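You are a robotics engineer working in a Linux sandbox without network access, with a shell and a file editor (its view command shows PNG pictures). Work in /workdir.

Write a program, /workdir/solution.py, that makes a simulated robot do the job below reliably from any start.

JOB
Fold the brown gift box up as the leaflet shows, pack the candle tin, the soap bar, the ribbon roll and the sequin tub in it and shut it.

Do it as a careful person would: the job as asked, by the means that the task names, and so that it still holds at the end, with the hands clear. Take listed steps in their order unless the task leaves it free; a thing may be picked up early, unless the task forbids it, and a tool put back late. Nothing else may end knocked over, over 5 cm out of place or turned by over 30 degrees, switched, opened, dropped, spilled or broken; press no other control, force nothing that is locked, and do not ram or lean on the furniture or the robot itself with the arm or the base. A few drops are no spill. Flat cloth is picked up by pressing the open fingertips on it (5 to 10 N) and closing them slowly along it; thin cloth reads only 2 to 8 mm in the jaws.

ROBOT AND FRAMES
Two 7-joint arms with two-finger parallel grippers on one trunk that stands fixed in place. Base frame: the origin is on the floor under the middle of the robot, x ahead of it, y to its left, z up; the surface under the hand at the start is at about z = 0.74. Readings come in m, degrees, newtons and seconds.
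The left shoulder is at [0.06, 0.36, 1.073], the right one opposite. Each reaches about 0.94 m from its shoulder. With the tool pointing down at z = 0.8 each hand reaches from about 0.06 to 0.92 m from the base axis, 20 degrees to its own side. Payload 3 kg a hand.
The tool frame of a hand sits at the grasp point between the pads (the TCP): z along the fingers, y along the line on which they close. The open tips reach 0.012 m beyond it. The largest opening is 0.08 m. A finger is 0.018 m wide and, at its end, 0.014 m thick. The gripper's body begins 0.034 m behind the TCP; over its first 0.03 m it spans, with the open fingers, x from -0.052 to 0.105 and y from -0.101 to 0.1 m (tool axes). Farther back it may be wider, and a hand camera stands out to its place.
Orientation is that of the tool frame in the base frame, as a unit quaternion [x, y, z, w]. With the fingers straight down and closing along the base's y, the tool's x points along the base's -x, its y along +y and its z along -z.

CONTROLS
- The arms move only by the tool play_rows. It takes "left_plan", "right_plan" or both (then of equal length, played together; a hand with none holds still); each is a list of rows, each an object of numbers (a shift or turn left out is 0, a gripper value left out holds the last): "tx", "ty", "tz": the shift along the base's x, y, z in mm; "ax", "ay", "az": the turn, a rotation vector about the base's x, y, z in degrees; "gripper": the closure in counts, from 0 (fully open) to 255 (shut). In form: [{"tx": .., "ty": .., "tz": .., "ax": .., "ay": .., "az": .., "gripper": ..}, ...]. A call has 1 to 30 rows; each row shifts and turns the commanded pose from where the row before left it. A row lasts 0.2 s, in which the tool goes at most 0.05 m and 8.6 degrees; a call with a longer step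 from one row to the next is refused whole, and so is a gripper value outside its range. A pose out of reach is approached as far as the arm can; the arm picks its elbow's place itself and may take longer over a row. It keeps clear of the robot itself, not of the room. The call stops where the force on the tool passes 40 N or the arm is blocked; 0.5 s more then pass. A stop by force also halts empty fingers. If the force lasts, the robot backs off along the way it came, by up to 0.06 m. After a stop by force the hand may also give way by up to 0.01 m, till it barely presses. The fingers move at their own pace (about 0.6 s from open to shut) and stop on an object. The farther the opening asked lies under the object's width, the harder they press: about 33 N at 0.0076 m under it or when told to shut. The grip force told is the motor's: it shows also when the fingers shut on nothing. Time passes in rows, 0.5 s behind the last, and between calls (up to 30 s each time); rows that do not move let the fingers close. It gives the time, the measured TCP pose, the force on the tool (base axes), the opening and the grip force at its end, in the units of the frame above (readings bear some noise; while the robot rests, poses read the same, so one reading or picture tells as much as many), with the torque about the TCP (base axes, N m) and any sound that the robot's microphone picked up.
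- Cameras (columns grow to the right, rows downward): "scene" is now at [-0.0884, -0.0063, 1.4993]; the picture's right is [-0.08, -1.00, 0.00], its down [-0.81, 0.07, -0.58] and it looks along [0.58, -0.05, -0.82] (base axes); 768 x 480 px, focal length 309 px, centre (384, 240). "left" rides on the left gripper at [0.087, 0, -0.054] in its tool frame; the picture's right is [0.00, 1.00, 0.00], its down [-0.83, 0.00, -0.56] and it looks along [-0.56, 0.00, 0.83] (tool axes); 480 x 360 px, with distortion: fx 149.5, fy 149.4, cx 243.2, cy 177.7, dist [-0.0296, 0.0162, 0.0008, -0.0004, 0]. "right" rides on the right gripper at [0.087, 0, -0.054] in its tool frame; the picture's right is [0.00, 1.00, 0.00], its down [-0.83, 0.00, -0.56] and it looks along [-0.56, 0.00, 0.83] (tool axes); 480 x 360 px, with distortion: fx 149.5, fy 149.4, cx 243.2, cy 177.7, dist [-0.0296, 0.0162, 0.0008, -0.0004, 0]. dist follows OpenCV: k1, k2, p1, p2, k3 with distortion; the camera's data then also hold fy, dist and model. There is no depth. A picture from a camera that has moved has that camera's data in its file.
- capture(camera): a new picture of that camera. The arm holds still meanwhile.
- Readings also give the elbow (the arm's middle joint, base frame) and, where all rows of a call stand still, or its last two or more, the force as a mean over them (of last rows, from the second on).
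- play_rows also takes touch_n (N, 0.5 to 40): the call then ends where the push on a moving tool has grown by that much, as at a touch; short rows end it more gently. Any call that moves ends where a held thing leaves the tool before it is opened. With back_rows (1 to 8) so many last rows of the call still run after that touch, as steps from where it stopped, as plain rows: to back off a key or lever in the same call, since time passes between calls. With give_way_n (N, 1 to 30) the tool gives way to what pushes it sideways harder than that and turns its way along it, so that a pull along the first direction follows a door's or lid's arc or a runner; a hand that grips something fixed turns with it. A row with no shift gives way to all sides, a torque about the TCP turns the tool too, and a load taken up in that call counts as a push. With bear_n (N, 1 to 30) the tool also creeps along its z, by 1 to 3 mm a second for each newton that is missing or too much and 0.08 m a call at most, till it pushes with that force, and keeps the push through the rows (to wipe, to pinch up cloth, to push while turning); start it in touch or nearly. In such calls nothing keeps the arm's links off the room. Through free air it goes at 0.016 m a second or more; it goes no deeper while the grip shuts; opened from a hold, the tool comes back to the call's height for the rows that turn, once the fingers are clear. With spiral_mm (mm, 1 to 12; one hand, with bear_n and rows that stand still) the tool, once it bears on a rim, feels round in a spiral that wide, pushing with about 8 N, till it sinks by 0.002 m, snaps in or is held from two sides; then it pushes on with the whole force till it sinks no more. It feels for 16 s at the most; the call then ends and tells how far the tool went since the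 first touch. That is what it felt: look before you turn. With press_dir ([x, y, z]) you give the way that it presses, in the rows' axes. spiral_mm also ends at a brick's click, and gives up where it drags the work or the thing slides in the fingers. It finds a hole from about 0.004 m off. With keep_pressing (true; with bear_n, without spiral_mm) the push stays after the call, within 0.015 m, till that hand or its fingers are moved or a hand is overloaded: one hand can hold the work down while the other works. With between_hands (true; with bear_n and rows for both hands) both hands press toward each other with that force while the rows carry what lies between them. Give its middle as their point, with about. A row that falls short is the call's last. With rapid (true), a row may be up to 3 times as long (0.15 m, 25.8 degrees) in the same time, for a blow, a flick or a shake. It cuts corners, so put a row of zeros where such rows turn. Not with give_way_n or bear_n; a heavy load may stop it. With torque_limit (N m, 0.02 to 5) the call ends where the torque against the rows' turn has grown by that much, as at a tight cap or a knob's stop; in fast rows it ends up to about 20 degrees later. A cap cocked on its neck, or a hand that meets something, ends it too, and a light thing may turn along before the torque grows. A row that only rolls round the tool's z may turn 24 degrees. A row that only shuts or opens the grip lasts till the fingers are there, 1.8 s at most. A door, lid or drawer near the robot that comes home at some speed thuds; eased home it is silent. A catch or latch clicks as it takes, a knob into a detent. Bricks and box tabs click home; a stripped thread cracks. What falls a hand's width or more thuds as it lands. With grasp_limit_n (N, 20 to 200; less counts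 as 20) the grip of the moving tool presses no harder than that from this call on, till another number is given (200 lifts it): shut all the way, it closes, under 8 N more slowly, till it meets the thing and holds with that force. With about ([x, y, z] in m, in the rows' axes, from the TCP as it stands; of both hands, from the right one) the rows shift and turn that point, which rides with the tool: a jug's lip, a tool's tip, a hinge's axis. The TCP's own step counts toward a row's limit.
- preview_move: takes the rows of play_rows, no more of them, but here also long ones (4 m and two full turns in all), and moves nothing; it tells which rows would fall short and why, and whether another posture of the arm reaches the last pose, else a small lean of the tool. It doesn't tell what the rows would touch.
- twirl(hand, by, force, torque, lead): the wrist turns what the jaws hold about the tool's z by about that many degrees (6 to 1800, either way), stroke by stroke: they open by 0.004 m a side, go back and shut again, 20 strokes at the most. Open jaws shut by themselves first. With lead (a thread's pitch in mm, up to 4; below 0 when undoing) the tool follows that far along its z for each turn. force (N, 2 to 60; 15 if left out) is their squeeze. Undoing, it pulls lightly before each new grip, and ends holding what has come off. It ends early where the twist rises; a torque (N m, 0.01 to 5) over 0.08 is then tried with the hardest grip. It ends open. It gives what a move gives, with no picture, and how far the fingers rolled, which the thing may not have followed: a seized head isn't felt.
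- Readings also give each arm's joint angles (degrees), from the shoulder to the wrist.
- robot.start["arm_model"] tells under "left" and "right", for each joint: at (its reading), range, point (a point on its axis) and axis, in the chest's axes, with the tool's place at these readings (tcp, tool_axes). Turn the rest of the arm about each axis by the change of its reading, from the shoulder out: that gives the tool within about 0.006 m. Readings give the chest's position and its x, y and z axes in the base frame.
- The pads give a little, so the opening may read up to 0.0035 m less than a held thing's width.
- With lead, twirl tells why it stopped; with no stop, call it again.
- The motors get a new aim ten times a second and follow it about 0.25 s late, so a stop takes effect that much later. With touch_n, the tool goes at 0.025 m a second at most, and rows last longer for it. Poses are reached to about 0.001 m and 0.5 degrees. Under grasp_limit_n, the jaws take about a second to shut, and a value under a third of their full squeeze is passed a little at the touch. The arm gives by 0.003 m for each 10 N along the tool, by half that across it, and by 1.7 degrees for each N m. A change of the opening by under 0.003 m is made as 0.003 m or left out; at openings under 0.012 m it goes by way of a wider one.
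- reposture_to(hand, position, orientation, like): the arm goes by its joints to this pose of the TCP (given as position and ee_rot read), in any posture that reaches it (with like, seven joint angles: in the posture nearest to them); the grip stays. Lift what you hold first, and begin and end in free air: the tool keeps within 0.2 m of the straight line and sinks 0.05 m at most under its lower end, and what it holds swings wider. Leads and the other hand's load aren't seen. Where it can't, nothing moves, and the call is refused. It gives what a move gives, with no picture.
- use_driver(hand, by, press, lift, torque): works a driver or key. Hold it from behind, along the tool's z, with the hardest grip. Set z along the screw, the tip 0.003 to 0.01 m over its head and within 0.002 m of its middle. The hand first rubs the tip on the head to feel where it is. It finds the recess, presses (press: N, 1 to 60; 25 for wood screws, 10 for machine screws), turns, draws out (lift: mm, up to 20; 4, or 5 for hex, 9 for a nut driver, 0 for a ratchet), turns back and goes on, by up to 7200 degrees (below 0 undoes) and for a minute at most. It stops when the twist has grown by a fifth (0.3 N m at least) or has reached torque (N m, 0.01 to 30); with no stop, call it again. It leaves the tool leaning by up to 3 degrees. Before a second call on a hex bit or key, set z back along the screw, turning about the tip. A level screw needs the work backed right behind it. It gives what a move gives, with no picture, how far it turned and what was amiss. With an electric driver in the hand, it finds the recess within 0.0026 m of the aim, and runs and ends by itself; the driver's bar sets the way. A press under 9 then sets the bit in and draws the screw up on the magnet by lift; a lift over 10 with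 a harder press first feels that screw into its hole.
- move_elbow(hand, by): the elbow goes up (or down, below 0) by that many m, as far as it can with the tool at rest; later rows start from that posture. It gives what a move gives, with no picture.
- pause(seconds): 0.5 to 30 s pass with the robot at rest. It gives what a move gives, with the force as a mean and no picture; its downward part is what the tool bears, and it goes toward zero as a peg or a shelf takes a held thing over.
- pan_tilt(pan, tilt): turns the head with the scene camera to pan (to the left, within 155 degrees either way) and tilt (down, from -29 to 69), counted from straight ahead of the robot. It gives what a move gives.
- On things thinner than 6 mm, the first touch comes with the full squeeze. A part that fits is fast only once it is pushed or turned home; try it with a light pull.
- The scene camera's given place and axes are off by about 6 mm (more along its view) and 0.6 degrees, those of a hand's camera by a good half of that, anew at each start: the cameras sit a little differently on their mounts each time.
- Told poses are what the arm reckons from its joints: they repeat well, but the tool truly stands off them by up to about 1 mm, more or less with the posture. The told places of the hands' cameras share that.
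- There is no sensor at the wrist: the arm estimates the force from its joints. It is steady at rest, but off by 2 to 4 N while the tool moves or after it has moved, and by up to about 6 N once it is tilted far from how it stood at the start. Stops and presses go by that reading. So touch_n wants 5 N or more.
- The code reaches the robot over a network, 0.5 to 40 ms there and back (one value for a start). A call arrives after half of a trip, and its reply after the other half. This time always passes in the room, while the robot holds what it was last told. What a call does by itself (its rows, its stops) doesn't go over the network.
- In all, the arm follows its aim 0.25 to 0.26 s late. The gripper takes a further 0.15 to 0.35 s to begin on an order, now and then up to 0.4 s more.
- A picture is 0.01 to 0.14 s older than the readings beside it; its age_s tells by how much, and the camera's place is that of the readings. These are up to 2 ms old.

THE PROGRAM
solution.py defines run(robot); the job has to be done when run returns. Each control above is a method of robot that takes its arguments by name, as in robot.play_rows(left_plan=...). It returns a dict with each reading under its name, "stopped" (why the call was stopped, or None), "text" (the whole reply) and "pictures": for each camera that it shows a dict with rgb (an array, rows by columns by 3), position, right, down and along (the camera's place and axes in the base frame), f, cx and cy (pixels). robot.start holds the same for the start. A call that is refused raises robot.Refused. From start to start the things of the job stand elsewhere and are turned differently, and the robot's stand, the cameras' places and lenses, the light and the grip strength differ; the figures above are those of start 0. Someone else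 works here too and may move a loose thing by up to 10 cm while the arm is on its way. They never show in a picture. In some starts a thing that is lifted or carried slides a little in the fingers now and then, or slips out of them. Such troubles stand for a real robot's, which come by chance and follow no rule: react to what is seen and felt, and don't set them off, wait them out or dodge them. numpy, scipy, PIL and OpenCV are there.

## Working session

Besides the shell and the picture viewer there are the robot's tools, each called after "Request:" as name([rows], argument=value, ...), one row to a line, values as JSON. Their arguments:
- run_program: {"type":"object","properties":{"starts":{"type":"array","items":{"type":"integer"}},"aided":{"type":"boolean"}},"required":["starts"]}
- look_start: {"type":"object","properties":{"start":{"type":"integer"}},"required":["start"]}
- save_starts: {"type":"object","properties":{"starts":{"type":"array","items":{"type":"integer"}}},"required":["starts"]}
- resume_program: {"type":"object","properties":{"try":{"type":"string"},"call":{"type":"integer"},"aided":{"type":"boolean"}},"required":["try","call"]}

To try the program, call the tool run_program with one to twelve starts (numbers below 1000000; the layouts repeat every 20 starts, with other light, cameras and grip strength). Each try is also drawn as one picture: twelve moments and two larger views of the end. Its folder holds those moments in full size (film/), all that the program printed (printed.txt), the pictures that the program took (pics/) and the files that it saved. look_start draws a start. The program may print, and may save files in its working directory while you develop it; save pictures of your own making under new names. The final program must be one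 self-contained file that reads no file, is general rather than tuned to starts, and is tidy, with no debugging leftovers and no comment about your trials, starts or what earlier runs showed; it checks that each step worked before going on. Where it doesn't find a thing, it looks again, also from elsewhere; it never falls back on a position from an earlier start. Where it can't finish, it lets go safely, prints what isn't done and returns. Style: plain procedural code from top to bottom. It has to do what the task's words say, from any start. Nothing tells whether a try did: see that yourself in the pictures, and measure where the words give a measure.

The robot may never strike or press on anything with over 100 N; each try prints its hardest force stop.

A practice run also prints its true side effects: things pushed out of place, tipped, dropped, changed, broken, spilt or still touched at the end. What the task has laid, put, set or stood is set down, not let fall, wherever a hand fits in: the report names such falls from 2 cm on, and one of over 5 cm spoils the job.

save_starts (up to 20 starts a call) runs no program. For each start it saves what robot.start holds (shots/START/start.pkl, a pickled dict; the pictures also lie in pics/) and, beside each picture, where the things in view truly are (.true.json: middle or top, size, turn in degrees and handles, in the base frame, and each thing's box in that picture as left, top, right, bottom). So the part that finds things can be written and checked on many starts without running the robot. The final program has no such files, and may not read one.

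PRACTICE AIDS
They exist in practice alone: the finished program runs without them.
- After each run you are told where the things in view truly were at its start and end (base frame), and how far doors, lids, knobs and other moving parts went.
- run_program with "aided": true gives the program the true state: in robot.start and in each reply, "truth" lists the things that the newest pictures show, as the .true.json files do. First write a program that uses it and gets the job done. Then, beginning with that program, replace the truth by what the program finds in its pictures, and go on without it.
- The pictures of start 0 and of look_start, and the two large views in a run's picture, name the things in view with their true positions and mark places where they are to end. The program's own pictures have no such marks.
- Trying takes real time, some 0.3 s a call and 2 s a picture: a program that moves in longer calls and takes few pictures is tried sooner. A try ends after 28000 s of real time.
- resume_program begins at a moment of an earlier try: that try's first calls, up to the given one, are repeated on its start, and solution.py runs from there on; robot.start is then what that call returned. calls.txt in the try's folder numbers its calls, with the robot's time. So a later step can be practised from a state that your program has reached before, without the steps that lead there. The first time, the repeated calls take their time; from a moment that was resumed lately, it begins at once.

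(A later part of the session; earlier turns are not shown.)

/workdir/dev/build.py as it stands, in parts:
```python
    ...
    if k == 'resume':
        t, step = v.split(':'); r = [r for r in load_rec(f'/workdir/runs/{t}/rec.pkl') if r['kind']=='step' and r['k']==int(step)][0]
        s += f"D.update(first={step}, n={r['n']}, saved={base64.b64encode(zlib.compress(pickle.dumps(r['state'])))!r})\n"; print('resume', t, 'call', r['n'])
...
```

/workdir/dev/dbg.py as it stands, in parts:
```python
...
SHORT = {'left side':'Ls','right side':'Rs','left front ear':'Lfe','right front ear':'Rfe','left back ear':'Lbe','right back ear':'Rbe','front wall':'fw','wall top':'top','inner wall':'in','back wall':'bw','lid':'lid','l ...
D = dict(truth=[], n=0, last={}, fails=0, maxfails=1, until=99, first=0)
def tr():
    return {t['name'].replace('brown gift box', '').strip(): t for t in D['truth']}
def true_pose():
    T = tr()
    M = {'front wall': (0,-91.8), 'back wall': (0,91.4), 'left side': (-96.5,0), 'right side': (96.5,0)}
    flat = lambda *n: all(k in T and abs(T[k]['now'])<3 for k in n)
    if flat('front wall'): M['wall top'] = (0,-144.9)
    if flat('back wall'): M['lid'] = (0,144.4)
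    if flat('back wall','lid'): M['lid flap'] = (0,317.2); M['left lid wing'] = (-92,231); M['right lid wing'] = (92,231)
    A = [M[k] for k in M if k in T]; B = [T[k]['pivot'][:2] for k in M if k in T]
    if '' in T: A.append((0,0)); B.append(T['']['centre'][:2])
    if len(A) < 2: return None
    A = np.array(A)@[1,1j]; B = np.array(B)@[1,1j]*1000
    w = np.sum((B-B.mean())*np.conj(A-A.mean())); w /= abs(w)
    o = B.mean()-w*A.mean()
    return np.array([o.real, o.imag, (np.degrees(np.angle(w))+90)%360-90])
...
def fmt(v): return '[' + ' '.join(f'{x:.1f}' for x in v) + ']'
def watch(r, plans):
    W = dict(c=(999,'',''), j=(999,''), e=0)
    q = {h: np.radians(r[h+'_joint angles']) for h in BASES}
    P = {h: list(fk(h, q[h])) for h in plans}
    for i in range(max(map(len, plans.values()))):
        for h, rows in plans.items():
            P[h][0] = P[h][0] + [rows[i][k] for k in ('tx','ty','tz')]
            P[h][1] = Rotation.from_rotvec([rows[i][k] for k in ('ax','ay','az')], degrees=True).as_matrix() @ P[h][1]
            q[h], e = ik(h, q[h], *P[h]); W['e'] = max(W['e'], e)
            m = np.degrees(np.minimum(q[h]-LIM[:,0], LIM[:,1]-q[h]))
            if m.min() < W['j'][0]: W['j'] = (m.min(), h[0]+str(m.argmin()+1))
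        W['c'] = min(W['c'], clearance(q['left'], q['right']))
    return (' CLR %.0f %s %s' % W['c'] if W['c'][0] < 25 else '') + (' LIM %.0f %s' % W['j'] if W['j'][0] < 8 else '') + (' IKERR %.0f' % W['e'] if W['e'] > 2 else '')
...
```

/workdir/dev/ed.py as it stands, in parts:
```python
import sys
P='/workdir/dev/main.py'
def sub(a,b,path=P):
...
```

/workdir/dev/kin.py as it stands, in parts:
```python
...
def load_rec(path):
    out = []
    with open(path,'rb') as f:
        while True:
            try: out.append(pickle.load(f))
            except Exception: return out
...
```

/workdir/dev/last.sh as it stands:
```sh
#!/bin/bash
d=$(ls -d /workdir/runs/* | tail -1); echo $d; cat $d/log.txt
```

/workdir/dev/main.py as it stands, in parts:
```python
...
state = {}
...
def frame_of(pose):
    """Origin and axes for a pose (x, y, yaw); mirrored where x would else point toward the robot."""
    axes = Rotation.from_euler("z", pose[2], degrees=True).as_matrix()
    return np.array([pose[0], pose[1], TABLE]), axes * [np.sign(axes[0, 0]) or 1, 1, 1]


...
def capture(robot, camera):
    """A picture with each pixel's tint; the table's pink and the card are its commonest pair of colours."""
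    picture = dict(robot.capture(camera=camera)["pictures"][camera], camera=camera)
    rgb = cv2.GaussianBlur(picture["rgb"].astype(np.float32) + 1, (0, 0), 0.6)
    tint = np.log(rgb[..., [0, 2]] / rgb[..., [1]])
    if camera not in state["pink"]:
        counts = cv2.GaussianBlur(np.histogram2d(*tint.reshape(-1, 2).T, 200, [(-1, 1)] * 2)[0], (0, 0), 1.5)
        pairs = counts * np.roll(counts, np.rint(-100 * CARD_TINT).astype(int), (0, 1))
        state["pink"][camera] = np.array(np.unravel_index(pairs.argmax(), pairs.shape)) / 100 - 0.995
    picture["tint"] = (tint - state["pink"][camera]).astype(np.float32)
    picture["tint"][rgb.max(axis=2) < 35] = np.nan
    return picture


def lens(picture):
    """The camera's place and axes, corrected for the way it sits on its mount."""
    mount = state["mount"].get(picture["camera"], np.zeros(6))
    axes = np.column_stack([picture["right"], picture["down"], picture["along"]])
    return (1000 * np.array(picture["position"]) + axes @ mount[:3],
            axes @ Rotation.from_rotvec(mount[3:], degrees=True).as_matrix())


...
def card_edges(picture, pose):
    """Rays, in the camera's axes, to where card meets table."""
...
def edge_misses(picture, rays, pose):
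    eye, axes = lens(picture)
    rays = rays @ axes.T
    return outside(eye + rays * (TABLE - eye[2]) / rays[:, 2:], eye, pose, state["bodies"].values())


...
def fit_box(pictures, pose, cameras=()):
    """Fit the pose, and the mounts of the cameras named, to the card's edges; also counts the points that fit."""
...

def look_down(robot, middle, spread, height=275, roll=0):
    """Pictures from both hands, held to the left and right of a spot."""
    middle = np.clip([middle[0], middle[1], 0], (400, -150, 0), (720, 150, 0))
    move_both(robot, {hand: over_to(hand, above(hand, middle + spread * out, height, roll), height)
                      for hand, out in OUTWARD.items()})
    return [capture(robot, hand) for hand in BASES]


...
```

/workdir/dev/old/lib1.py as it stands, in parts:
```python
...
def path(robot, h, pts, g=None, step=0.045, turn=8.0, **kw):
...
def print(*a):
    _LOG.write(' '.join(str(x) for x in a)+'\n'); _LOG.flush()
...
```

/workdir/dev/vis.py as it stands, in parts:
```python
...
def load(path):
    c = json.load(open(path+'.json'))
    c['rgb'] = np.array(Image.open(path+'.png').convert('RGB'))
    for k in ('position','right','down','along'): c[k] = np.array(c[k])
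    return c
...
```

```bash
cd /workdir && dev/last.sh | tail -n +12
```

```text
== 3 put_aside ribbon roll
12 carry/grip t=20 l [37.8 459.5 87.3] F[-0.9 -0.3 1.9] w=80.0 box[0.5 -1.1 -0.0]
  spot ribbon roll True [587.2 370.6 90.7] err [0.2 -1.4]
14 carry/grip t=22 l [38.2 457.3 45.1] F[-0.9 -0.4 0.1] w=62.1
  spot ribbon roll True [587.3 369.4 91.3] err [0.3 -2.6]
16 carry/grip t=23 l [38.3 456.9 21.0] F[0.1 1.7 -0.9] w=62.1
17 grip/set_jaws t=25 l [38.2 457.0 21.0] F[-0.0 1.8 -1.2] w=41.0
18 put_aside/carry t=27 l [33.3 569.0 56.0] F[0.9 0.6 -0.1] w=41.0 ribb[34.0 569.9 45.0]/0
20 carry/set_down t=28 l [33.6 569.5 34.7] F[0.4 0.1 0.2] w=41.0 ribb[34.0 570.9 23.0]/0
21 carry/set_down t=29 l [33.8 569.5 20.8] F[-1.0 0.7 1.8] w=41.0 ribb[34.0 570.9 10.0]/0
22 set_down/set_jaws t=30 l [33.8 569.5 20.8] F[-0.9 0.5 0.4] w=49.0
23 set_down/rise t=31 l [33.1 569.3 90.1] F[-2.0 0.2 -2.0] w=49.0
24 carry/set_jaws t=32 l [33.1 569.6 90.3] F[-2.3 0.1 -1.7] w=80.0
  spot ribbon roll True [585.1 483.6 91.1] err [0.1 -1.4]
== 4 put_aside sequin tub
26 carry/grip t=34 l [142.0 429.8 88.0] F[-0.1 0.3 0.1] w=80.0
  spot sequin tub True [687.6 338.7 73.9] err [-0.4 -1.3]
28 carry/grip t=36 l [139.2 426.5 44.6] F[-0.1 1.9 -0.6] w=61.8
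  spot sequin tub True [687.7 337.7 90.9] err [-0.3 -2.3]
30 carry/grip t=37 l [139.2 426.2 21.1] F[-0.3 1.6 -1.4] w=61.8
31 grip/set_jaws t=39 l [139.2 426.2 21.1] F[-0.2 1.8 -1.4] w=42.9
32 put_aside/carry t=41 l [141.6 571.4 57.3] F[-0.4 0.5 0.7] w=42.9 sequ[142.0 572.7 49.0]/0
34 carry/set_down t=42 l [141.6 570.8 34.3] F[0.1 2.9 -1.1] w=42.9 sequ[142.0 571.7 26.0]/0
35 carry/set_down t=44 l [141.6 571.1 21.0] F[-0.2 0.4 1.2] w=42.9 sequ[142.0 571.7 13.0]/0
  !! ["stopped in row 1 (left hand): the force on the tool changed by as much as was asked; the commanded pose now lies on the row's line, as far along as the tool got"]
36 set_down/set_jaws t=45 l [141.6 571.1 21.0] F[-0.3 0.4 1.3] w=50.9
37 set_down/rise t=46 l [141.0 570.7 90.5] F[0.2 0.2 -0.1] w=50.9
38 carry/set_jaws t=47 l [141.2 570.8 90.4] F[-0.0 0.6 -0.1] w=79.7
  spot sequin tub True [693.1 483.4 91.5] err [0.1 -0.6]
== 5 slide_box
40 stand_by/rise t=48 l [141.3 571.6 120.8] F[-0.7 2.1 -0.3] w=79.7 r [2.7 -48.6 142.2] F[-0.3 -0.8 0.1] w=80.0
41 slide_box/stand_by t=49 r [0.1 -170.1 142.2] F[0.4 -0.9 0.1] w=80.0
42 slide_box/stand_by t=51 l [19.8 301.1 161.8] F[0.5 2.9 -2.7] w=79.7
43 slide_box/stand_by t=52 l [19.8 300.5 161.9] F[0.2 1.2 -1.5] w=79.7 r [-0.2 -170.2 142.0] F[1.5 -0.9 -0.2] w=80.0
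44 stand_by/set_elbow t=53 left [-12.0 12.8 27.7 131.7 -9.7 37.4 -67.9] -> [-12.0 12.8 27.7 131.6 -9.7 37.4 -67.9] [-0.2 0.6 -0.2]
45 stand_by/set_elbow t=54 right [-16.0 10.1 27.5 139.3 -9.0 32.2 -70.5] -> [-16.0 10.1 27.5 139.3 -9.0 32.2 -70.5] [-0.2 -0.2 -0.1]
  track moved 1.0 pose [541.9 -86.3 -0.9] err [-0.5 0.1 0.1]
48 slide_box/hold t=58 r [50.3 -18.9 23.5] F[-0.5 -1.1 -0.1] w=0.0
49 slide_box/hold t=59 r [50.6 -19.3 15.6] F[-1.9 -2.2 7.4] w=0.0
50 slide_box/hold t=63 l [49.3 250.0 22.8] F[-1.7 0.1 0.2] w=0.0
51 slide_box/hold t=64 l [49.2 250.4 14.5] F[-2.9 0.1 5.4] w=0.0
52 slide_box t=67 l [2.9 309.8 14.6] F[2.2 -0.5 5.8] w=0.0 r [8.7 40.1 15.6] F[1.4 -3.9 9.2] w=0.0 box[-33.1 52.8 1.6]
53 stand_by/rise t=68 l [0.6 311.1 119.2] F[-0.5 2.6 0.0] w=0.0 r [6.2 40.3 119.1] F[1.5 -1.3 0.2] w=0.0
54 slide_box/stand_by t=70 r [-0.0 -169.5 141.7] F[-0.4 1.1 1.5] w=80.0
55 slide_box/stand_by t=71 l [19.9 299.6 161.6] F[-0.4 1.5 1.0] w=80.0
56 slide_box/stand_by t=74 l [20.1 300.1 161.5] F[-1.8 0.4 0.4] w=80.0 r [1.3 -169.1 142.4] F[0.7 -1.5 1.0] w=80.0
57 stand_by/set_elbow t=75 left [-2.7 12.0 18.6 131.8 -6.4 36.9 -70.7] -> [-12.2 13.0 28.1 131.7 -10.1 37.2 -67.8] [-0.0 -0.2 -0.6]
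58 stand_by/set_elbow t=76 right [-1.6 9.3 13.4 139.1 -3.8 31.9 -74.1] -> [-15.0 10.0 26.5 139.3 -8.2 32.1 -71.0] [-0.1 -0.2 0.2]
  track moved 67.5 pose [507.5 -32.8 0.9] err [-0.7 0.5 0.1]
== FAILED
61 let_go/set_jaws t=78 l [62.5 245.3 161.5] F[-1.4 -0.4 0.4] w=80.0
62 let_go/rise t=79 l [62.5 245.3 161.5] F[-1.7 -0.4 0.4] w=80.0
63 let_go/set_jaws t=80 r [28.3 -223.8 142.2] F[-0.2 -0.8 0.8] w=80.0
64 let_go/rise t=80 r [28.3 -223.9 142.2] F[-0.2 -0.6 1.0] w=80.0
== 5 slide_box
65 stand_by/rise t=81 l [62.5 245.2 161.5] F[-1.5 -0.5 0.4] w=80.0 r [28.3 -223.9 142.2] F[-0.2 -0.8 1.0] w=80.0
66 slide_box/stand_by t=82 r [0.3 -170.6 142.0] F[0.1 -0.9 0.5] w=80.0
67 slide_box/stand_by t=84 l [20.9 299.0 162.0] F[-1.2 1.6 -1.5] w=80.0
68 slide_box/stand_by t=85 l [20.2 300.1 162.0] F[-0.6 0.5 -1.0] w=80.0 r [0.2 -170.2 142.1] F[-0.7 0.5 0.6] w=80.0
69 stand_by/set_elbow t=86 left [-16.8 4.2 27.7 142.7 -3.5 33.6 -75.3] -> [-16.8 4.2 27.7 142.7 -3.5 33.7 -75.3] [0.2 0.1 0.1]
70 stand_by/set_elbow t=87 right [-10.9 8.2 29.3 141.9 -7.5 31.2 -66.1] -> [-10.9 8.2 29.3 141.9 -7.5 31.2 -66.1] [0.2 -0.1 0.1]
  track moved 0.5 pose [507.7 -33.2 0.8] err [-0.6 0.2 0.0]
73 slide_box/hold t=91 r [50.1 -20.1 22.9] F[1.1 -2.3 0.4] w=0.0
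74 slide_box/hold t=92 r [50.0 -20.2 15.6] F[-1.0 -3.5 9.0] w=0.0
75 slide_box/hold t=96 l [50.7 249.7 22.7] F[-0.9 1.8 0.3] w=0.0
76 slide_box/hold t=97 l [50.1 249.5 14.7] F[0.3 1.9 6.0] w=0.0
77 slide_box t=98 l [45.0 255.6 14.7] F[2.3 0.2 5.2] w=0.0 r [41.9 -15.0 15.8] F[1.8 -4.7 6.4] w=0.0 box[-5.9 5.4 -0.6]
78 stand_by/rise t=99 l [43.7 257.0 119.3] F[-1.4 1.1 -0.8] w=0.0 r [40.1 -14.7 119.7] F[0.8 -1.4 -0.2] w=0.0
79 slide_box/stand_by t=101 r [-0.3 -170.4 142.3] F[-0.5 0.4 0.9] w=79.7
80 slide_box/stand_by t=102 l [19.6 299.3 161.4] F[-0.6 -0.1 1.5] w=79.7
81 slide_box/stand_by t=105 l [19.9 299.2 161.6] F[-2.2 0.3 -0.4] w=79.7 r [-0.2 -170.2 142.0] F[-0.6 -1.1 0.8] w=79.7
82 stand_by/set_elbow t=106 left [-4.7 4.0 16.0 142.5 -2.2 33.7 -76.1] -> [-14.0 4.3 25.0 142.5 -3.5 33.8 -75.1] [0.3 0.3 -0.4]
83 stand_by/set_elbow t=107 right [3.9 7.3 14.9 142.0 -4.2 31.1 -68.7] -> [-10.6 8.1 29.0 142.1 -7.5 31.0 -66.4] [-0.1 -0.1 0.1]
  track moved 10.3 pose [500.6 -27.3 0.4] err [-0.8 0.1 0.1]
== 6 fold_side 1
86 stand_by/rise t=110 l [24.8 294.3 161.7] F[-0.6 2.3 -1.6] w=79.7 r [8.4 -175.9 142.1] F[-0.2 -1.9 0.3] w=79.7
87 fold_side/stand_by t=110 r [-0.1 -170.2 141.7] F[-0.1 -1.7 -0.1] w=79.7
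88 fold_side/stand_by t=111 l [20.1 299.9 162.6] F[-1.7 1.4 -2.0] w=79.7
89 fold_side/stand_by t=112 l [20.1 299.7 162.7] F[-1.5 2.8 -1.7] w=79.7 r [-0.1 -170.2 141.9] F[-0.1 -1.1 0.3] w=79.7
90 stand_by/set_elbow t=112 left [-14.3 3.2 24.8 143.6 -2.6 33.6 -77.1] -> [-14.2 3.4 24.8 143.6 -2.8 33.5 -77.0] [-0.0 -0.6 -0.4]
91 stand_by/set_elbow t=113 right [-10.0 7.2 29.4 143.2 -6.8 30.6 -65.4] -> [-10.0 7.2 29.4 143.2 -6.8 30.6 -65.4] [-0.1 -0.1 -0.1]
  track moved 0.6 pose [500.6 -26.8 0.4] err [-0.7 0.6 0.1]
94 hold_box/hold t=118 l [-24.8 70.7 22.9] F[0.3 0.8 0.9] w=79.7
95 hold_box/hold t=120 l [-25.1 70.2 14.5] F[0.7 -2.9 20.4] w=79.7
  track moved 3.2 pose [501.7 -24.3 0.1] err [0.3 3.1 -0.2]
98 crease/lift_edge t=123 r [171.2 -69.3 19.3] F[0.8 -0.0 -0.7] w=0.0
99 crease/lift_edge t=124 r [171.7 -69.1 13.5] F[-2.1 -0.4 5.0] w=0.0
100 crease/lift_edge t=126 r [161.8 -70.1 13.4] F[5.3 -0.9 1.5] w=0.0
101 crease/lift_edge t=126 r [159.0 -71.5 13.7] F[9.4 -1.8 0.4] w=0.0 box[-2.2 -3.1 -0.4]
102 crease/lift_edge t=127 r [157.3 -72.3 14.0] F[11.8 -4.4 0.1] w=0.0
103 crease/lift_edge t=130 r [151.1 -73.0 36.5] F[9.9 -5.4 -1.2] w=0.0 Rs=26
104 crease/lift_edge t=131 r [161.9 -70.1 16.1] F[-0.1 -1.2 1.0] w=0.0 Rs=8
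105 crease/lift_edge t=132 r [161.2 -69.8 13.3] F[-2.6 -0.8 3.9] w=0.0
106 crease/lift_edge t=133 r [160.7 -69.8 13.5] F[1.9 -0.2 2.6] w=0.0
107 crease/lift_edge t=134 r [156.0 -70.0 13.5] F[5.8 0.6 0.6] w=0.0
108 crease/lift_edge t=134 r [154.2 -70.6 15.0] F[11.1 0.3 1.2] w=0.0 Rs=10 box[-4.3 -3.5 -1.1]
109 crease/lift_edge t=139 r [127.0 -70.9 58.0] F[2.5 0.1 -2.5] w=0.0 Rs=66
110 fold_side/crease t=145 r [71.3 -70.7 40.0] F[0.7 -0.3 7.8] w=0.0 Rbe=-14 Rfe=-14 Rs=142
111 fold_side/crease t=147 r [119.6 -71.7 89.3] F[-0.7 -1.1 -1.3] w=0.0 Rbe=-0 Rfe=-0 Rs=80
112 crease/pinch t=149 r [96.0 -70.7 50.3] F[-0.4 -0.9 0.8] w=55.7
113 pinch/set_jaws t=152 r [94.6 -69.6 50.5] F[-3.4 0.0 2.3] w=2.6 Rs=88
114 pinch/set_jaws t=154 r [94.8 -69.6 50.8] F[-0.3 -1.8 0.6] w=39.7 Rs=80
115 pinch/rise t=155 r [96.4 -70.5 90.3] F[-0.1 -1.7 -0.4] w=39.7
== 7 fold_side -1
116 stand_by/rise t=156 l [-29.2 70.7 119.1] F[-0.7 0.6 0.7] w=79.7 r [96.4 -70.4 120.0] F[-0.5 -1.6 -0.4] w=39.7
117 fold_side/stand_by t=158 r [0.2 -170.0 142.9] F[0.5 -0.7 0.9] w=79.7
118 fold_side/stand_by t=160 l [19.9 299.6 161.6] F[-1.2 -0.2 -0.5] w=79.7
119 fold_side/stand_by t=164 l [20.8 300.5 161.6] F[0.1 1.2 0.8] w=79.7 r [-0.4 -170.0 142.0] F[-1.3 -0.8 0.1] w=79.7
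120 stand_by/set_elbow t=165 left [-4.9 3.5 15.0 143.2 -1.4 33.4 -78.3] -> [-16.2 3.5 26.3 143.3 -2.6 33.6 -77.9] [0.3 0.2 0.5]
121 stand_by/set_elbow t=166 right [-19.8 8.5 39.2 142.7 -9.8 31.3 -62.5] -> [-9.4 7.5 29.1 142.8 -6.4 31.1 -64.9] [-0.3 -0.4 0.1]
  track moved 6.1 pose [498.0 -26.9 -0.6] err [-0.3 0.6 0.1] Rs=80
124 hold_box/hold t=171 l [25.0 70.0 22.6] F[-2.5 2.5 0.2] w=79.7
125 hold_box/hold t=173 l [24.5 70.2 14.2] F[-2.5 -0.1 20.3] w=79.4
  track moved 4.1 pose [499.6 -24.2 -1.0] err [1.3 3.4 -0.4] Rs=80
128 crease/lift_edge t=176 r [-172.2 -69.5 18.8] F[0.6 -0.7 0.6] w=0.0
129 crease/lift_edge t=178 r [-172.1 -69.5 4.5] F[0.1 0.3 -0.3] w=0.0
130 crease/lift_edge t=179 r [-162.3 -69.7 4.3] F[-3.5 -2.5 1.4] w=0.0
131 crease/lift_edge t=180 r [-159.9 -70.6 4.6] F[-7.5 -3.1 2.9] w=0.0 box[0.7 -2.9 1.0]
132 crease/lift_edge t=181 r [-158.6 -70.8 4.3] F[-8.9 -3.1 1.9] w=0.0
133 crease/lift_edge t=185 r [-132.7 -70.7 48.5] F[-3.7 -2.2 -2.5] w=0.0 Ls=59 box[3.0 -2.4 1.6]
134 fold_side/crease t=191 r [-72.2 -69.6 38.2] F[-3.7 1.3 7.1] w=0.0 Lbe=-18 Lfe=-18 Ls=143
135 fold_side/crease t=194 r [-120.5 -71.2 89.9] F[1.4 -0.6 -0.7] w=0.0 Lbe=-5 Lfe=-5 Ls=80
136 crease/pinch t=195 r [-96.8 -69.9 50.4] F[0.8 -1.1 -1.0] w=55.4
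137 pinch/set_jaws t=198 r [-95.7 -69.4 50.3] F[3.6 2.8 -0.4] w=2.6 Ls=88
138 pinch/set_jaws t=200 r [-95.6 -69.4 50.5] F[0.0 -1.2 -0.4] w=39.7 Ls=80
139 pinch/rise t=200 r [-97.0 -70.0 90.3] F[0.8 -0.4 0.2] w=39.7
== 8 fold_front_ears
140 stand_by/rise t=202 l [19.2 69.8 119.9] F[-1.4 0.7 1.1] w=79.7 r [-96.2 -70.0 119.8] F[0.1 -0.4 0.0] w=39.7 box[0.3 -2.7 1.0]
141 fold_front_ears/stand_by t=203 r [1.0 -170.0 142.4] F[-0.1 -1.4 -0.1] w=79.7
142 fold_front_ears/stand_by t=205 l [19.5 301.0 161.7] F[-1.5 0.5 1.6] w=79.7
143 fold_front_ears/stand_by t=208 l [19.7 300.1 161.9] F[-0.1 0.7 -0.4] w=79.7 r [0.4 -169.6 142.2] F[-0.8 1.3 0.7] w=79.7
144 stand_by/set_elbow t=209 left [-5.1 3.9 15.2 142.6 -1.9 33.7 -79.6] -> [-17.1 4.2 27.1 142.6 -3.5 33.7 -78.2] [-0.4 0.2 0.1]
145 stand_by/set_elbow t=210 right [-32.9 9.7 52.1 143.6 -15.1 31.0 -57.5] -> [-15.1 7.1 34.9 143.9 -8.0 30.4 -62.6] [-0.4 -0.4 0.0]
  track moved 5.1 pose [499.2 -27.0 0.1] err [-0.6 0.1 0.0] Lfe=-5 Ls=80
148 hold_box/hold t=215 l [0.6 144.9 22.4] F[-1.8 0.6 1.5] w=79.7
149 hold_box/hold t=216 l [0.1 145.1 14.5] F[-1.6 -0.7 22.9] w=79.7
  track moved 5.0 pose [501.2 -23.8 -0.5] err [1.2 3.1 -0.5] Lbe=-5 Lfe=-5
152 fold_front_ears/push_ear t=219 r [136.7 -114.7 48.1] F[1.2 -0.9 1.3] w=0.0
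153 fold_front_ears/push_ear t=222 r [64.0 -114.4 51.3] F[-0.1 -0.3 -0.6] w=0.0 Rfe=46 Rs=84 fw=-2 box[-15.8 19.3 -2.0]
  !! ['stopped in row 14 (right hand): the force on the tool passed its limit at 46 N (the readings are from after the stop); the commanded pose is now the measured one']
== TROUBLE a hand met something
154 let_go/set_jaws t=223 l [-4.9 147.7 15.3] F[-0.5 1.0 0.7] w=79.7 Rfe=41
155 let_go/rise t=224 l [-5.5 147.9 128.7] F[-1.2 1.0 -2.1] w=79.7 Rs=82 box[-17.9 20.6 -2.3]
156 let_go/set_jaws t=225 r [65.5 -116.7 51.7] F[-0.5 -1.8 -0.2] w=9.9 box[-21.2 21.7 -3.1]
157 let_go/rise t=226 r [66.2 -117.2 130.0] F[0.6 -1.6 -0.8] w=9.9 Rfe=35 Rs=80
== end {'Rfe': 35.2, 'bw': 0.4, 'Rbe': -0.9, 'Lbe': -4.9, 'fw': -1.7, 'top': 1.0, 'in': 1.0, 'lid': 0.0, 'Rs': 80.0, 'Rw': 0.2, 'Ls': 80.2}
```

View /workdir/runs/043_start8/film.png

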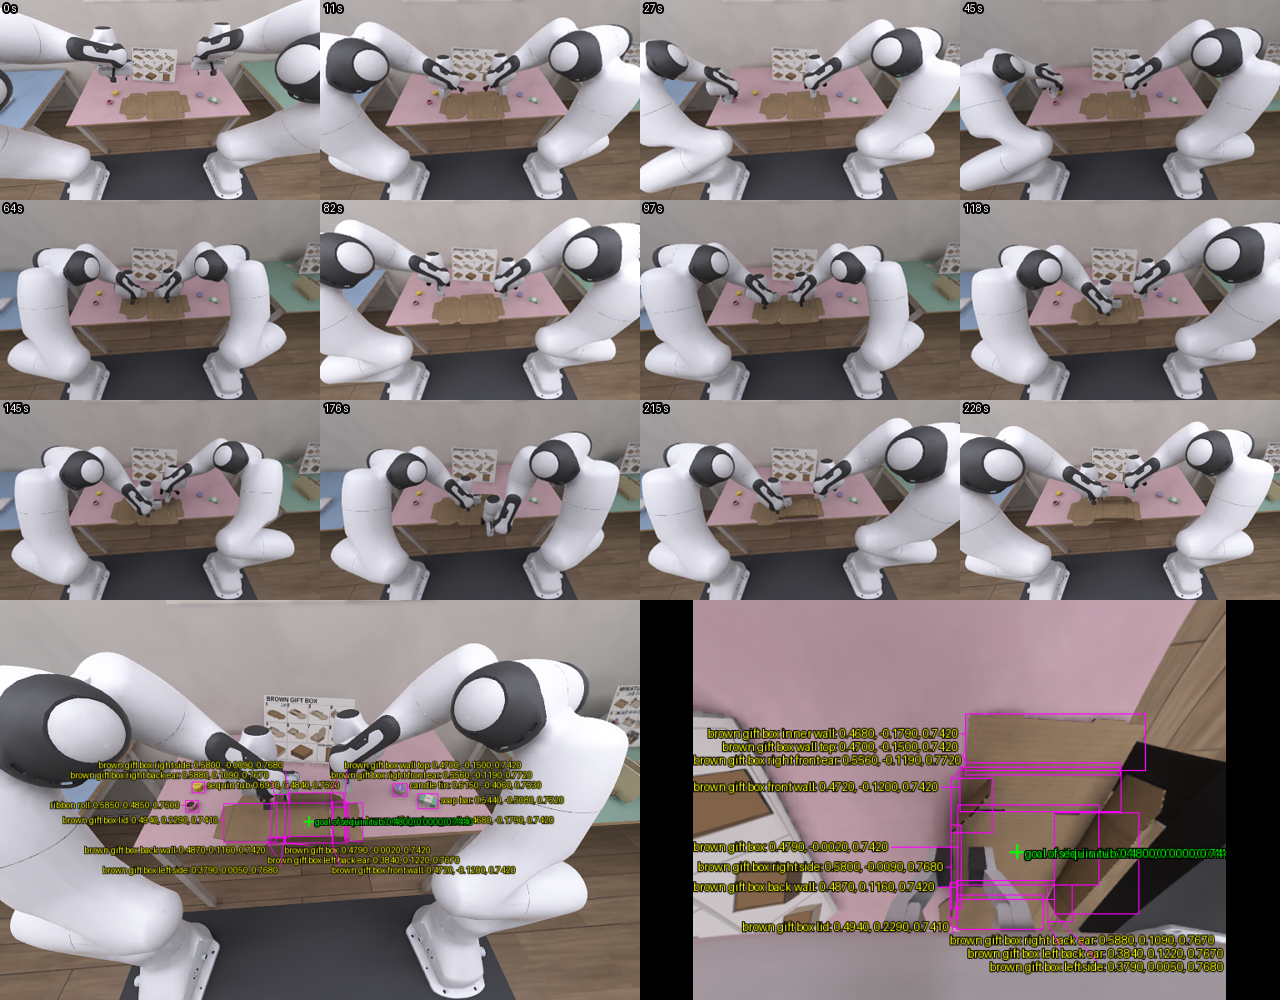

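```bash
cd /workdir && ls dev/old; grep -n "def push_ear" -A32 dev/old/*.py | cut -d- -f3- | head -80; grep -n "ear" dev/old/*.py | grep -v "near\|clear\|bear\|search" | head -20
```

```text
build.sh
dbg.py
dry.py
fold.py
lib0.py
lib1.py
motion.py
see.py
dev/old/dbg.py:6:SHORT = {'left side':'Ls','right side':'Rs','left front ear':'Lfe','right front ear':'Rfe','left back ear':'Lbe','right back ear':'Rbe','front wall':'fw','wall top':'top','inner wall':'in','back wall':'bw','lid':'lid','lid flap':'flap','left lid wing':'Lw','right lid wing':'Rw'}
dev/old/fold.py:44:def fold_ear(robot, hand, sx, sy, final=168):
dev/old/fold.py:55:    move(robot, hand, [push(a) for a in np.linspace(0, 90, 7)], speed=60); rep('ear 90', hand)
dev/old/fold.py:56:    move(robot, hand, [push(a) for a in np.linspace(105, final, 5)] + [push(final)] * 15, speed=60); rep('ear bent', hand)
dev/old/fold.py:57:    move(robot, hand, [push(130), push(100), push(85), raised(push(85), 90)], speed=100); rep('ear done', hand)
```

```bash
cd /workdir && sed -n 40,120p dev/old/fold.py; grep -l "ear 90" runs/*/printed.txt runs/*/log.txt 2>/dev/null | tail -5
```

```text
    move(robot, hand, way + way[-1:] * 18, speed=50); rep('bent', hand)
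    move(robot, hand, way[-2:-5:-1] + [corner(8, length - 10, 105), corner(8, 78, 105)], speed=80); rep('done', hand)


def fold_ear(robot, hand, sx, sy, final=168):
    hinge = np.array([sx * 100, sy * 88.0, 25.0])
    out, along = sx * X, sy * Y

    def push(a):
        ray = along * cos(a) - out * sin(a)
        normal = out * cos(a) + along * sin(a)
        fingers = leaning(out, 12 * cos(a))
        return at(hinge + 42 * ray + normal * (CARD / 2 + FINGER * abs(normal[0]) + 9 * abs(normal[1])), along, 0, fingers)

    move(robot, hand, over_to(hand, push(-30)))
    move(robot, hand, [push(a) for a in np.linspace(0, 90, 7)], speed=60); rep('ear 90', hand)
    move(robot, hand, [push(a) for a in np.linspace(105, final, 5)] + [push(final)] * 15, speed=60); rep('ear bent', hand)
    move(robot, hand, [push(130), push(100), push(85), raised(push(85), 90)], speed=100); rep('ear done', hand)


def drag(robot, A, B, goal):
    origin, frame = state["frame"]
    spots = {B: np.array([50, -20, CARD]), A: np.array([50, 250, CARD])}
    for hand, spot in spots.items():
        hold(robot, hand, at(spot, -X, 0), sink=3, height=40)
    spin = np.degrees(np.arctan2(frame[1, 0], frame[0, 0]))
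    ways = {A: [], B: []}
    for part in np.linspace(0, 1, int(np.linalg.norm(goal - origin) / 5 + abs(spin)) + 2)[1:]:
        state["frame"] = origin + (goal - origin) * part, turn(Z, -spin * part) @ frame
        for hand, spot in spots.items():
            ways[hand].append(pressed(hand, at(spot, -X, 0), 3))
    move_both(robot, ways); rep('dragged', A)
    move_both(robot, {hand: [raised(state["aim"][hand], 60)] for hand in spots})


def nudge_side(robot, hand, sx, y, camera, final=94):
    out = sx * X
    push = lambda a: at((sx * (98 + 40 * cos(a)), y, 41), camera, 0, leaning(out, 8), -FINGER, out)
    move(robot, hand, over_to(hand, push(55)))
    move(robot, hand, [push(final)] * 4, speed=30); rep('nudged', hand)
    move(robot, hand, [push(65), raised(push(65), 90)], speed=100); rep('nudge done', hand)


def roll_front_wall(robot, hand, x=25, gap=32):
    def face(wall, curl, reach):
        angles = np.array([wall, wall + curl / 2, wall + curl, wall + curl - 90])
        lengths = np.array([53.1, 7.1, reach, CARD / 2])
        return np.array([x, -91.8 - lengths @ cos(angles), CARD / 2 + lengths @ sin(angles)])

    def outer(point, lean=-2):
        return at(point, -X, gap, leaning(-Y, lean), gap / 2 + FINGER, Y)

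    def inner(point, lean, gap=gap):
        return at(point, -X, gap, leaning(-Y, lean), gap / 2, Y)

    lift_edge(robot, hand, [outer(face(a, min(a, 18), 51)) for a in np.arange(0, 46, 1.8)], -Y, 12)
    for p, lean in ((face(58, 18, 51) - 9 * Z, 3), (face(72, 18, 42), 8), (face(90, 20, 42), 10), (face(91, 45, 40), 12), (face(91, 75, 38), 15)):
        move(robot, hand, [outer(p, lean)], speed=50); rep('wall', hand)
    for z, lean in ((58, 15), (48, 12), (38, 8), (30, 4), (22, 0)):
        move(robot, hand, [inner((x, -93.2 + gap * cos(lean) - 2, z), lean)], speed=25); rep('roll', hand)
    for g in (24, 18, 14):
        move(robot, hand, [inner((x, -93.2 + g, 22), 0, g)] * 4, speed=25); rep('close', hand); log(state['reading'][hand + '_grasp_force'])


def lid_point(x, wall, lid, along, inward):
    angles = np.array([wall, wall + lid, wall + lid + 90])
    lengths = np.array([53, along, inward])
    return np.array([x, 91.4 + lengths @ cos(angles), CARD / 2 + lengths @ sin(angles)])


def front(y, z):
    return at((0, y, z), Y, 70, leaning(-Y, 60), ahead=-9)


def raise_back_wall(robot, hand, sx):
    def pinch(wall, gap):
        return at(lid_point(sx * 92, wall, wall / 5, 125, 24), Y, gap, leaning(Y, 20 - wall))

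    move(robot, hand, over_to(hand, pinch(0, 30))); rep('at wing', hand)
    move(robot, hand, [pinch(0, 0)], grasp_limit_n=20); rep('pinched', hand)
    move(robot, hand, [pinch(a, 0) for a in range(5, 56, 5)] + [pinch(55, 0)] * 10, speed=100); rep('raise', hand)
runs/012_start8/log.txt
runs/018_start8/log.txt
runs/022_start8/log.txt
runs/028_start8/log.txt
```

```bash
cd /workdir && cat dev/vis.py; cat > dev/shots.py <<'E'
"""Load the captures of a run together with the program's state at the time."""
import sys, os, json, glob, pickle, numpy as np
sys.path.insert(0,'/workdir/dev')
from PIL import Image
from kin import load_rec
import main as M
src = open('/workdir/dev/dbg.py').read()
G = dict(np=np, D={}); exec(src[src.index('SHORT ='):src.index('D = dict')]+src[src.index('def tr():'):src.index('def watch')], G)
np.set_printoptions(suppress=True, precision=1, linewidth=200)
class R:
    def __init__(s, f): s.f = f
    def capture(s, camera):
        p = json.load(open(s.f[:-4]+'.json')); p['rgb'] = np.array(Image.open(s.f).convert('RGB')); return {'pictures': {camera: p}}
def shots(run):
    d = glob.glob(f'/workdir/runs/{run}*')[0]
    files = sorted(f for f in glob.glob(d+'/pics/*.png') if not os.path.basename(f).startswith('000'))
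    recs = [r for r in load_rec(d+'/rec.pkl') if r['kind']=='capture']
    for r, f in zip(recs, files[-len(recs):]):
        assert r['camera'] in f, (r['camera'], f)
        r['file'] = f
    return recs
def use(r):
    M.state.update(pickle.loads(pickle.dumps(r['state']))); return M.capture(R(r['file']), r['camera'])
def truth(*rs):
    G['D']['truth'] = sum((r['truth'] or [] for r in rs), []); return G['true_pose'](), G['tr'](), G['angles']()
E
cat > /tmp/t1.py <<'E'
from shots import *
S = shots('043')
for a, b in zip(S, S[1:]):
    if 'track' in a['where'] and a['camera']=='left':
        tp = truth(a,b)[0]; P = [use(a), use(b)]
        print(a['n'], a['where'], *[(lambda r: f"{r[0]-tp} {r[1]}")(M.fit_box(p, M.state['box'])) for p in (P, P[:1], P[1:])])
E
PYTHONPATH=dev python3 /tmp/t1.py
```

```text
import json, numpy as np, cv2
from PIL import Image
def load(path):
    c = json.load(open(path+'.json'))
    c['rgb'] = np.array(Image.open(path+'.png').convert('RGB'))
    for k in ('position','right','down','along'): c[k] = np.array(c[k])
    return c
def project(c, P):
    d = P - c['position']
    z = d @ c['along']; x = d @ c['right']/z; y = d @ c['down']/z
    if 'dist' in c:
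        k1,k2,p1,p2,k3 = c['dist']; r2 = x*x+y*y
        s = 1+k1*r2+k2*r2**2+k3*r2**3
        x, y = x*s+2*p1*x*y+p2*(r2+2*x*x), y*s+p1*(r2+2*y*y)+2*p2*x*y
    return np.stack([c['cx']+c['f']*x, c['cy']+c.get('fy',c['f'])*y], -1)
def ortho(c, o, yaw, xr, yr, res, z):
    ys = np.arange(yr[0], yr[1], res); xs = np.arange(xr[0], xr[1], res)
    Y, X = np.meshgrid(ys, xs)
    co, si = np.cos(yaw), np.sin(yaw)
    P = np.stack([o[0]+co*X-si*Y, o[1]+si*X+co*Y, np.full_like(X, z)], -1)
    uv = (project(c, P)-0.5).astype(np.float32)
    return cv2.remap(c['rgb'], uv[...,0], uv[...,1], cv2.INTER_CUBIC)Traceback (most recent call last):
  File "/tmp/t1.py", line 1, in <module>
    from shots import *
  File "/workdir/dev/shots.py", line 6, in <module>
    import main as M
  File "/workdir/dev/main.py", line 8, in <module>
    import cv2
ModuleNotFoundError: No module named 'cv2'
```

```bash
cd /workdir && echo $PYTHONPATH; cat > /usr/local/bin/py 2>/dev/null <<'E' || true
#!/bin/bash
PYTHONPATH=$PYTHONPATH:/workdir/dev exec python3 "$@"
E
ls -la /usr/local/bin/py 2>/dev/null; printf '#!/bin/bash\nPYTHONPATH=$PYTHONPATH:/workdir/dev exec python3 "$@"\n' > dev/py; chmod +x dev/py; dev/py /tmp/t1.py
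```

```text
46 track_box/capture [-0.5  0.1  0.1] 1563 [-0.6 -0.9  0.1] 993 [-0.2  3.1 -0. ] 857
59 track_box/capture [ 44.2 -55.   -1.7] 142 [ 42.9 -57.6  -2. ] 47 [ 45.2 -56.   -1.6] 106
71 track_box/capture [-0.6  0.2  0. ] 1344 [-0.8 -0.9 -0. ] 839 [-0.5  2.9  0.1] 693
84 track_box/capture [-0.8  0.1  0.1] 1304 [-1. -1.  0.] 815 [-0.8  2.5  0.1] 669
92 track_box/capture [-0.7  0.6  0.1] 1322 [-1.1 -0.6  0. ] 762 [-0.5  2.9  0.1] 676
96 track_box/capture [ 0.3  3.1 -0.2] 584 [ 4.   4.8 -0. ] 317 [-0.8  3.   0.2] 581
122 track_box/capture [-0.3  0.6  0.1] 891 [-0.1 -0.3  0.2] 546 [ 0.   3.3 -0. ] 474
126 track_box/capture [ 1.3  3.4 -0.4] 314 [9.6 5.5 1.2] 93 [ 0.7  3.2 -0.2] 256
146 track_box/capture [-0.6  0.1  0. ] 891 [-0.6 -0.4  0. ] 567 [-0.2  2.9 -0.1] 422
150 track_box/capture [ 1.2  3.1 -0.5] 466 [ 2.8  3.4 -0.2] 170 [-0.1  2.9 -0.1] 326bash: /usr/local/bin/py: No such file or directory
```

```bash
cd /workdir && cat > /tmp/t2.py <<'E'
from shots import *
import cv2
S = shots('043')
sel = [r for r in S if r['camera']!='scene' and ('look_down' in r['where'] or r['n'] in (46,47))]
tp = truth(*sel)[0]; print(tp)
P = [use(r) for r in sel]; print(M.state['mount'])
ims = []
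for r,p in zip(sel,P):
    rays = M.card_edges(p, tp); m = M.edge_misses(p, rays, tp)
    eye, axes = M.lens(p); w = rays@axes.T; pts = eye+w*(M.TABLE-eye[2])/w[:,2:]
    o,F = M.frame_of(tp); b = (pts-o)@F; e = (eye-o)@F
    im = np.full((340,800,3),255,np.uint8)
    for q,d in zip(b,m):
        if abs(d)<6: cv2.circle(im,(int(q[1]+320),int(q[0]+170)),1,(0,0,0),-1)
    for yy in range(-220,380,40):
      for xx in range(-160,160,40):
        k = (abs(m)<5)&(b[:,1]>=yy)&(b[:,1]<yy+40)&(b[:,0]>=xx)&(b[:,0]<xx+40)
        if k.sum()>8: cv2.putText(im,f'{np.median(m[k]):.1f}',(int(b[k,1].mean()+308),int(b[k,0].mean()+170+12)),0,0.38,(0,0,255),1)
    cv2.putText(im,f"{r['n']} {r['camera']} eye {e}",(220,170),0,0.5,(255,0,0),1); ims.append(im)
cv2.imwrite('/tmp/o.png', np.vstack([np.hstack(ims[i:i+2]) for i in range(0,8,2)]))
E
dev/py /tmp/t2.py
```

```text
[542.4 -86.4  -0.9]
{'left': array([-2.2, -1.3, -1.7,  0. , -0.2, -0.1]), 'right': array([ 2.6,  1.6, -5. ,  0.5, -0.5, -0.3])}
```

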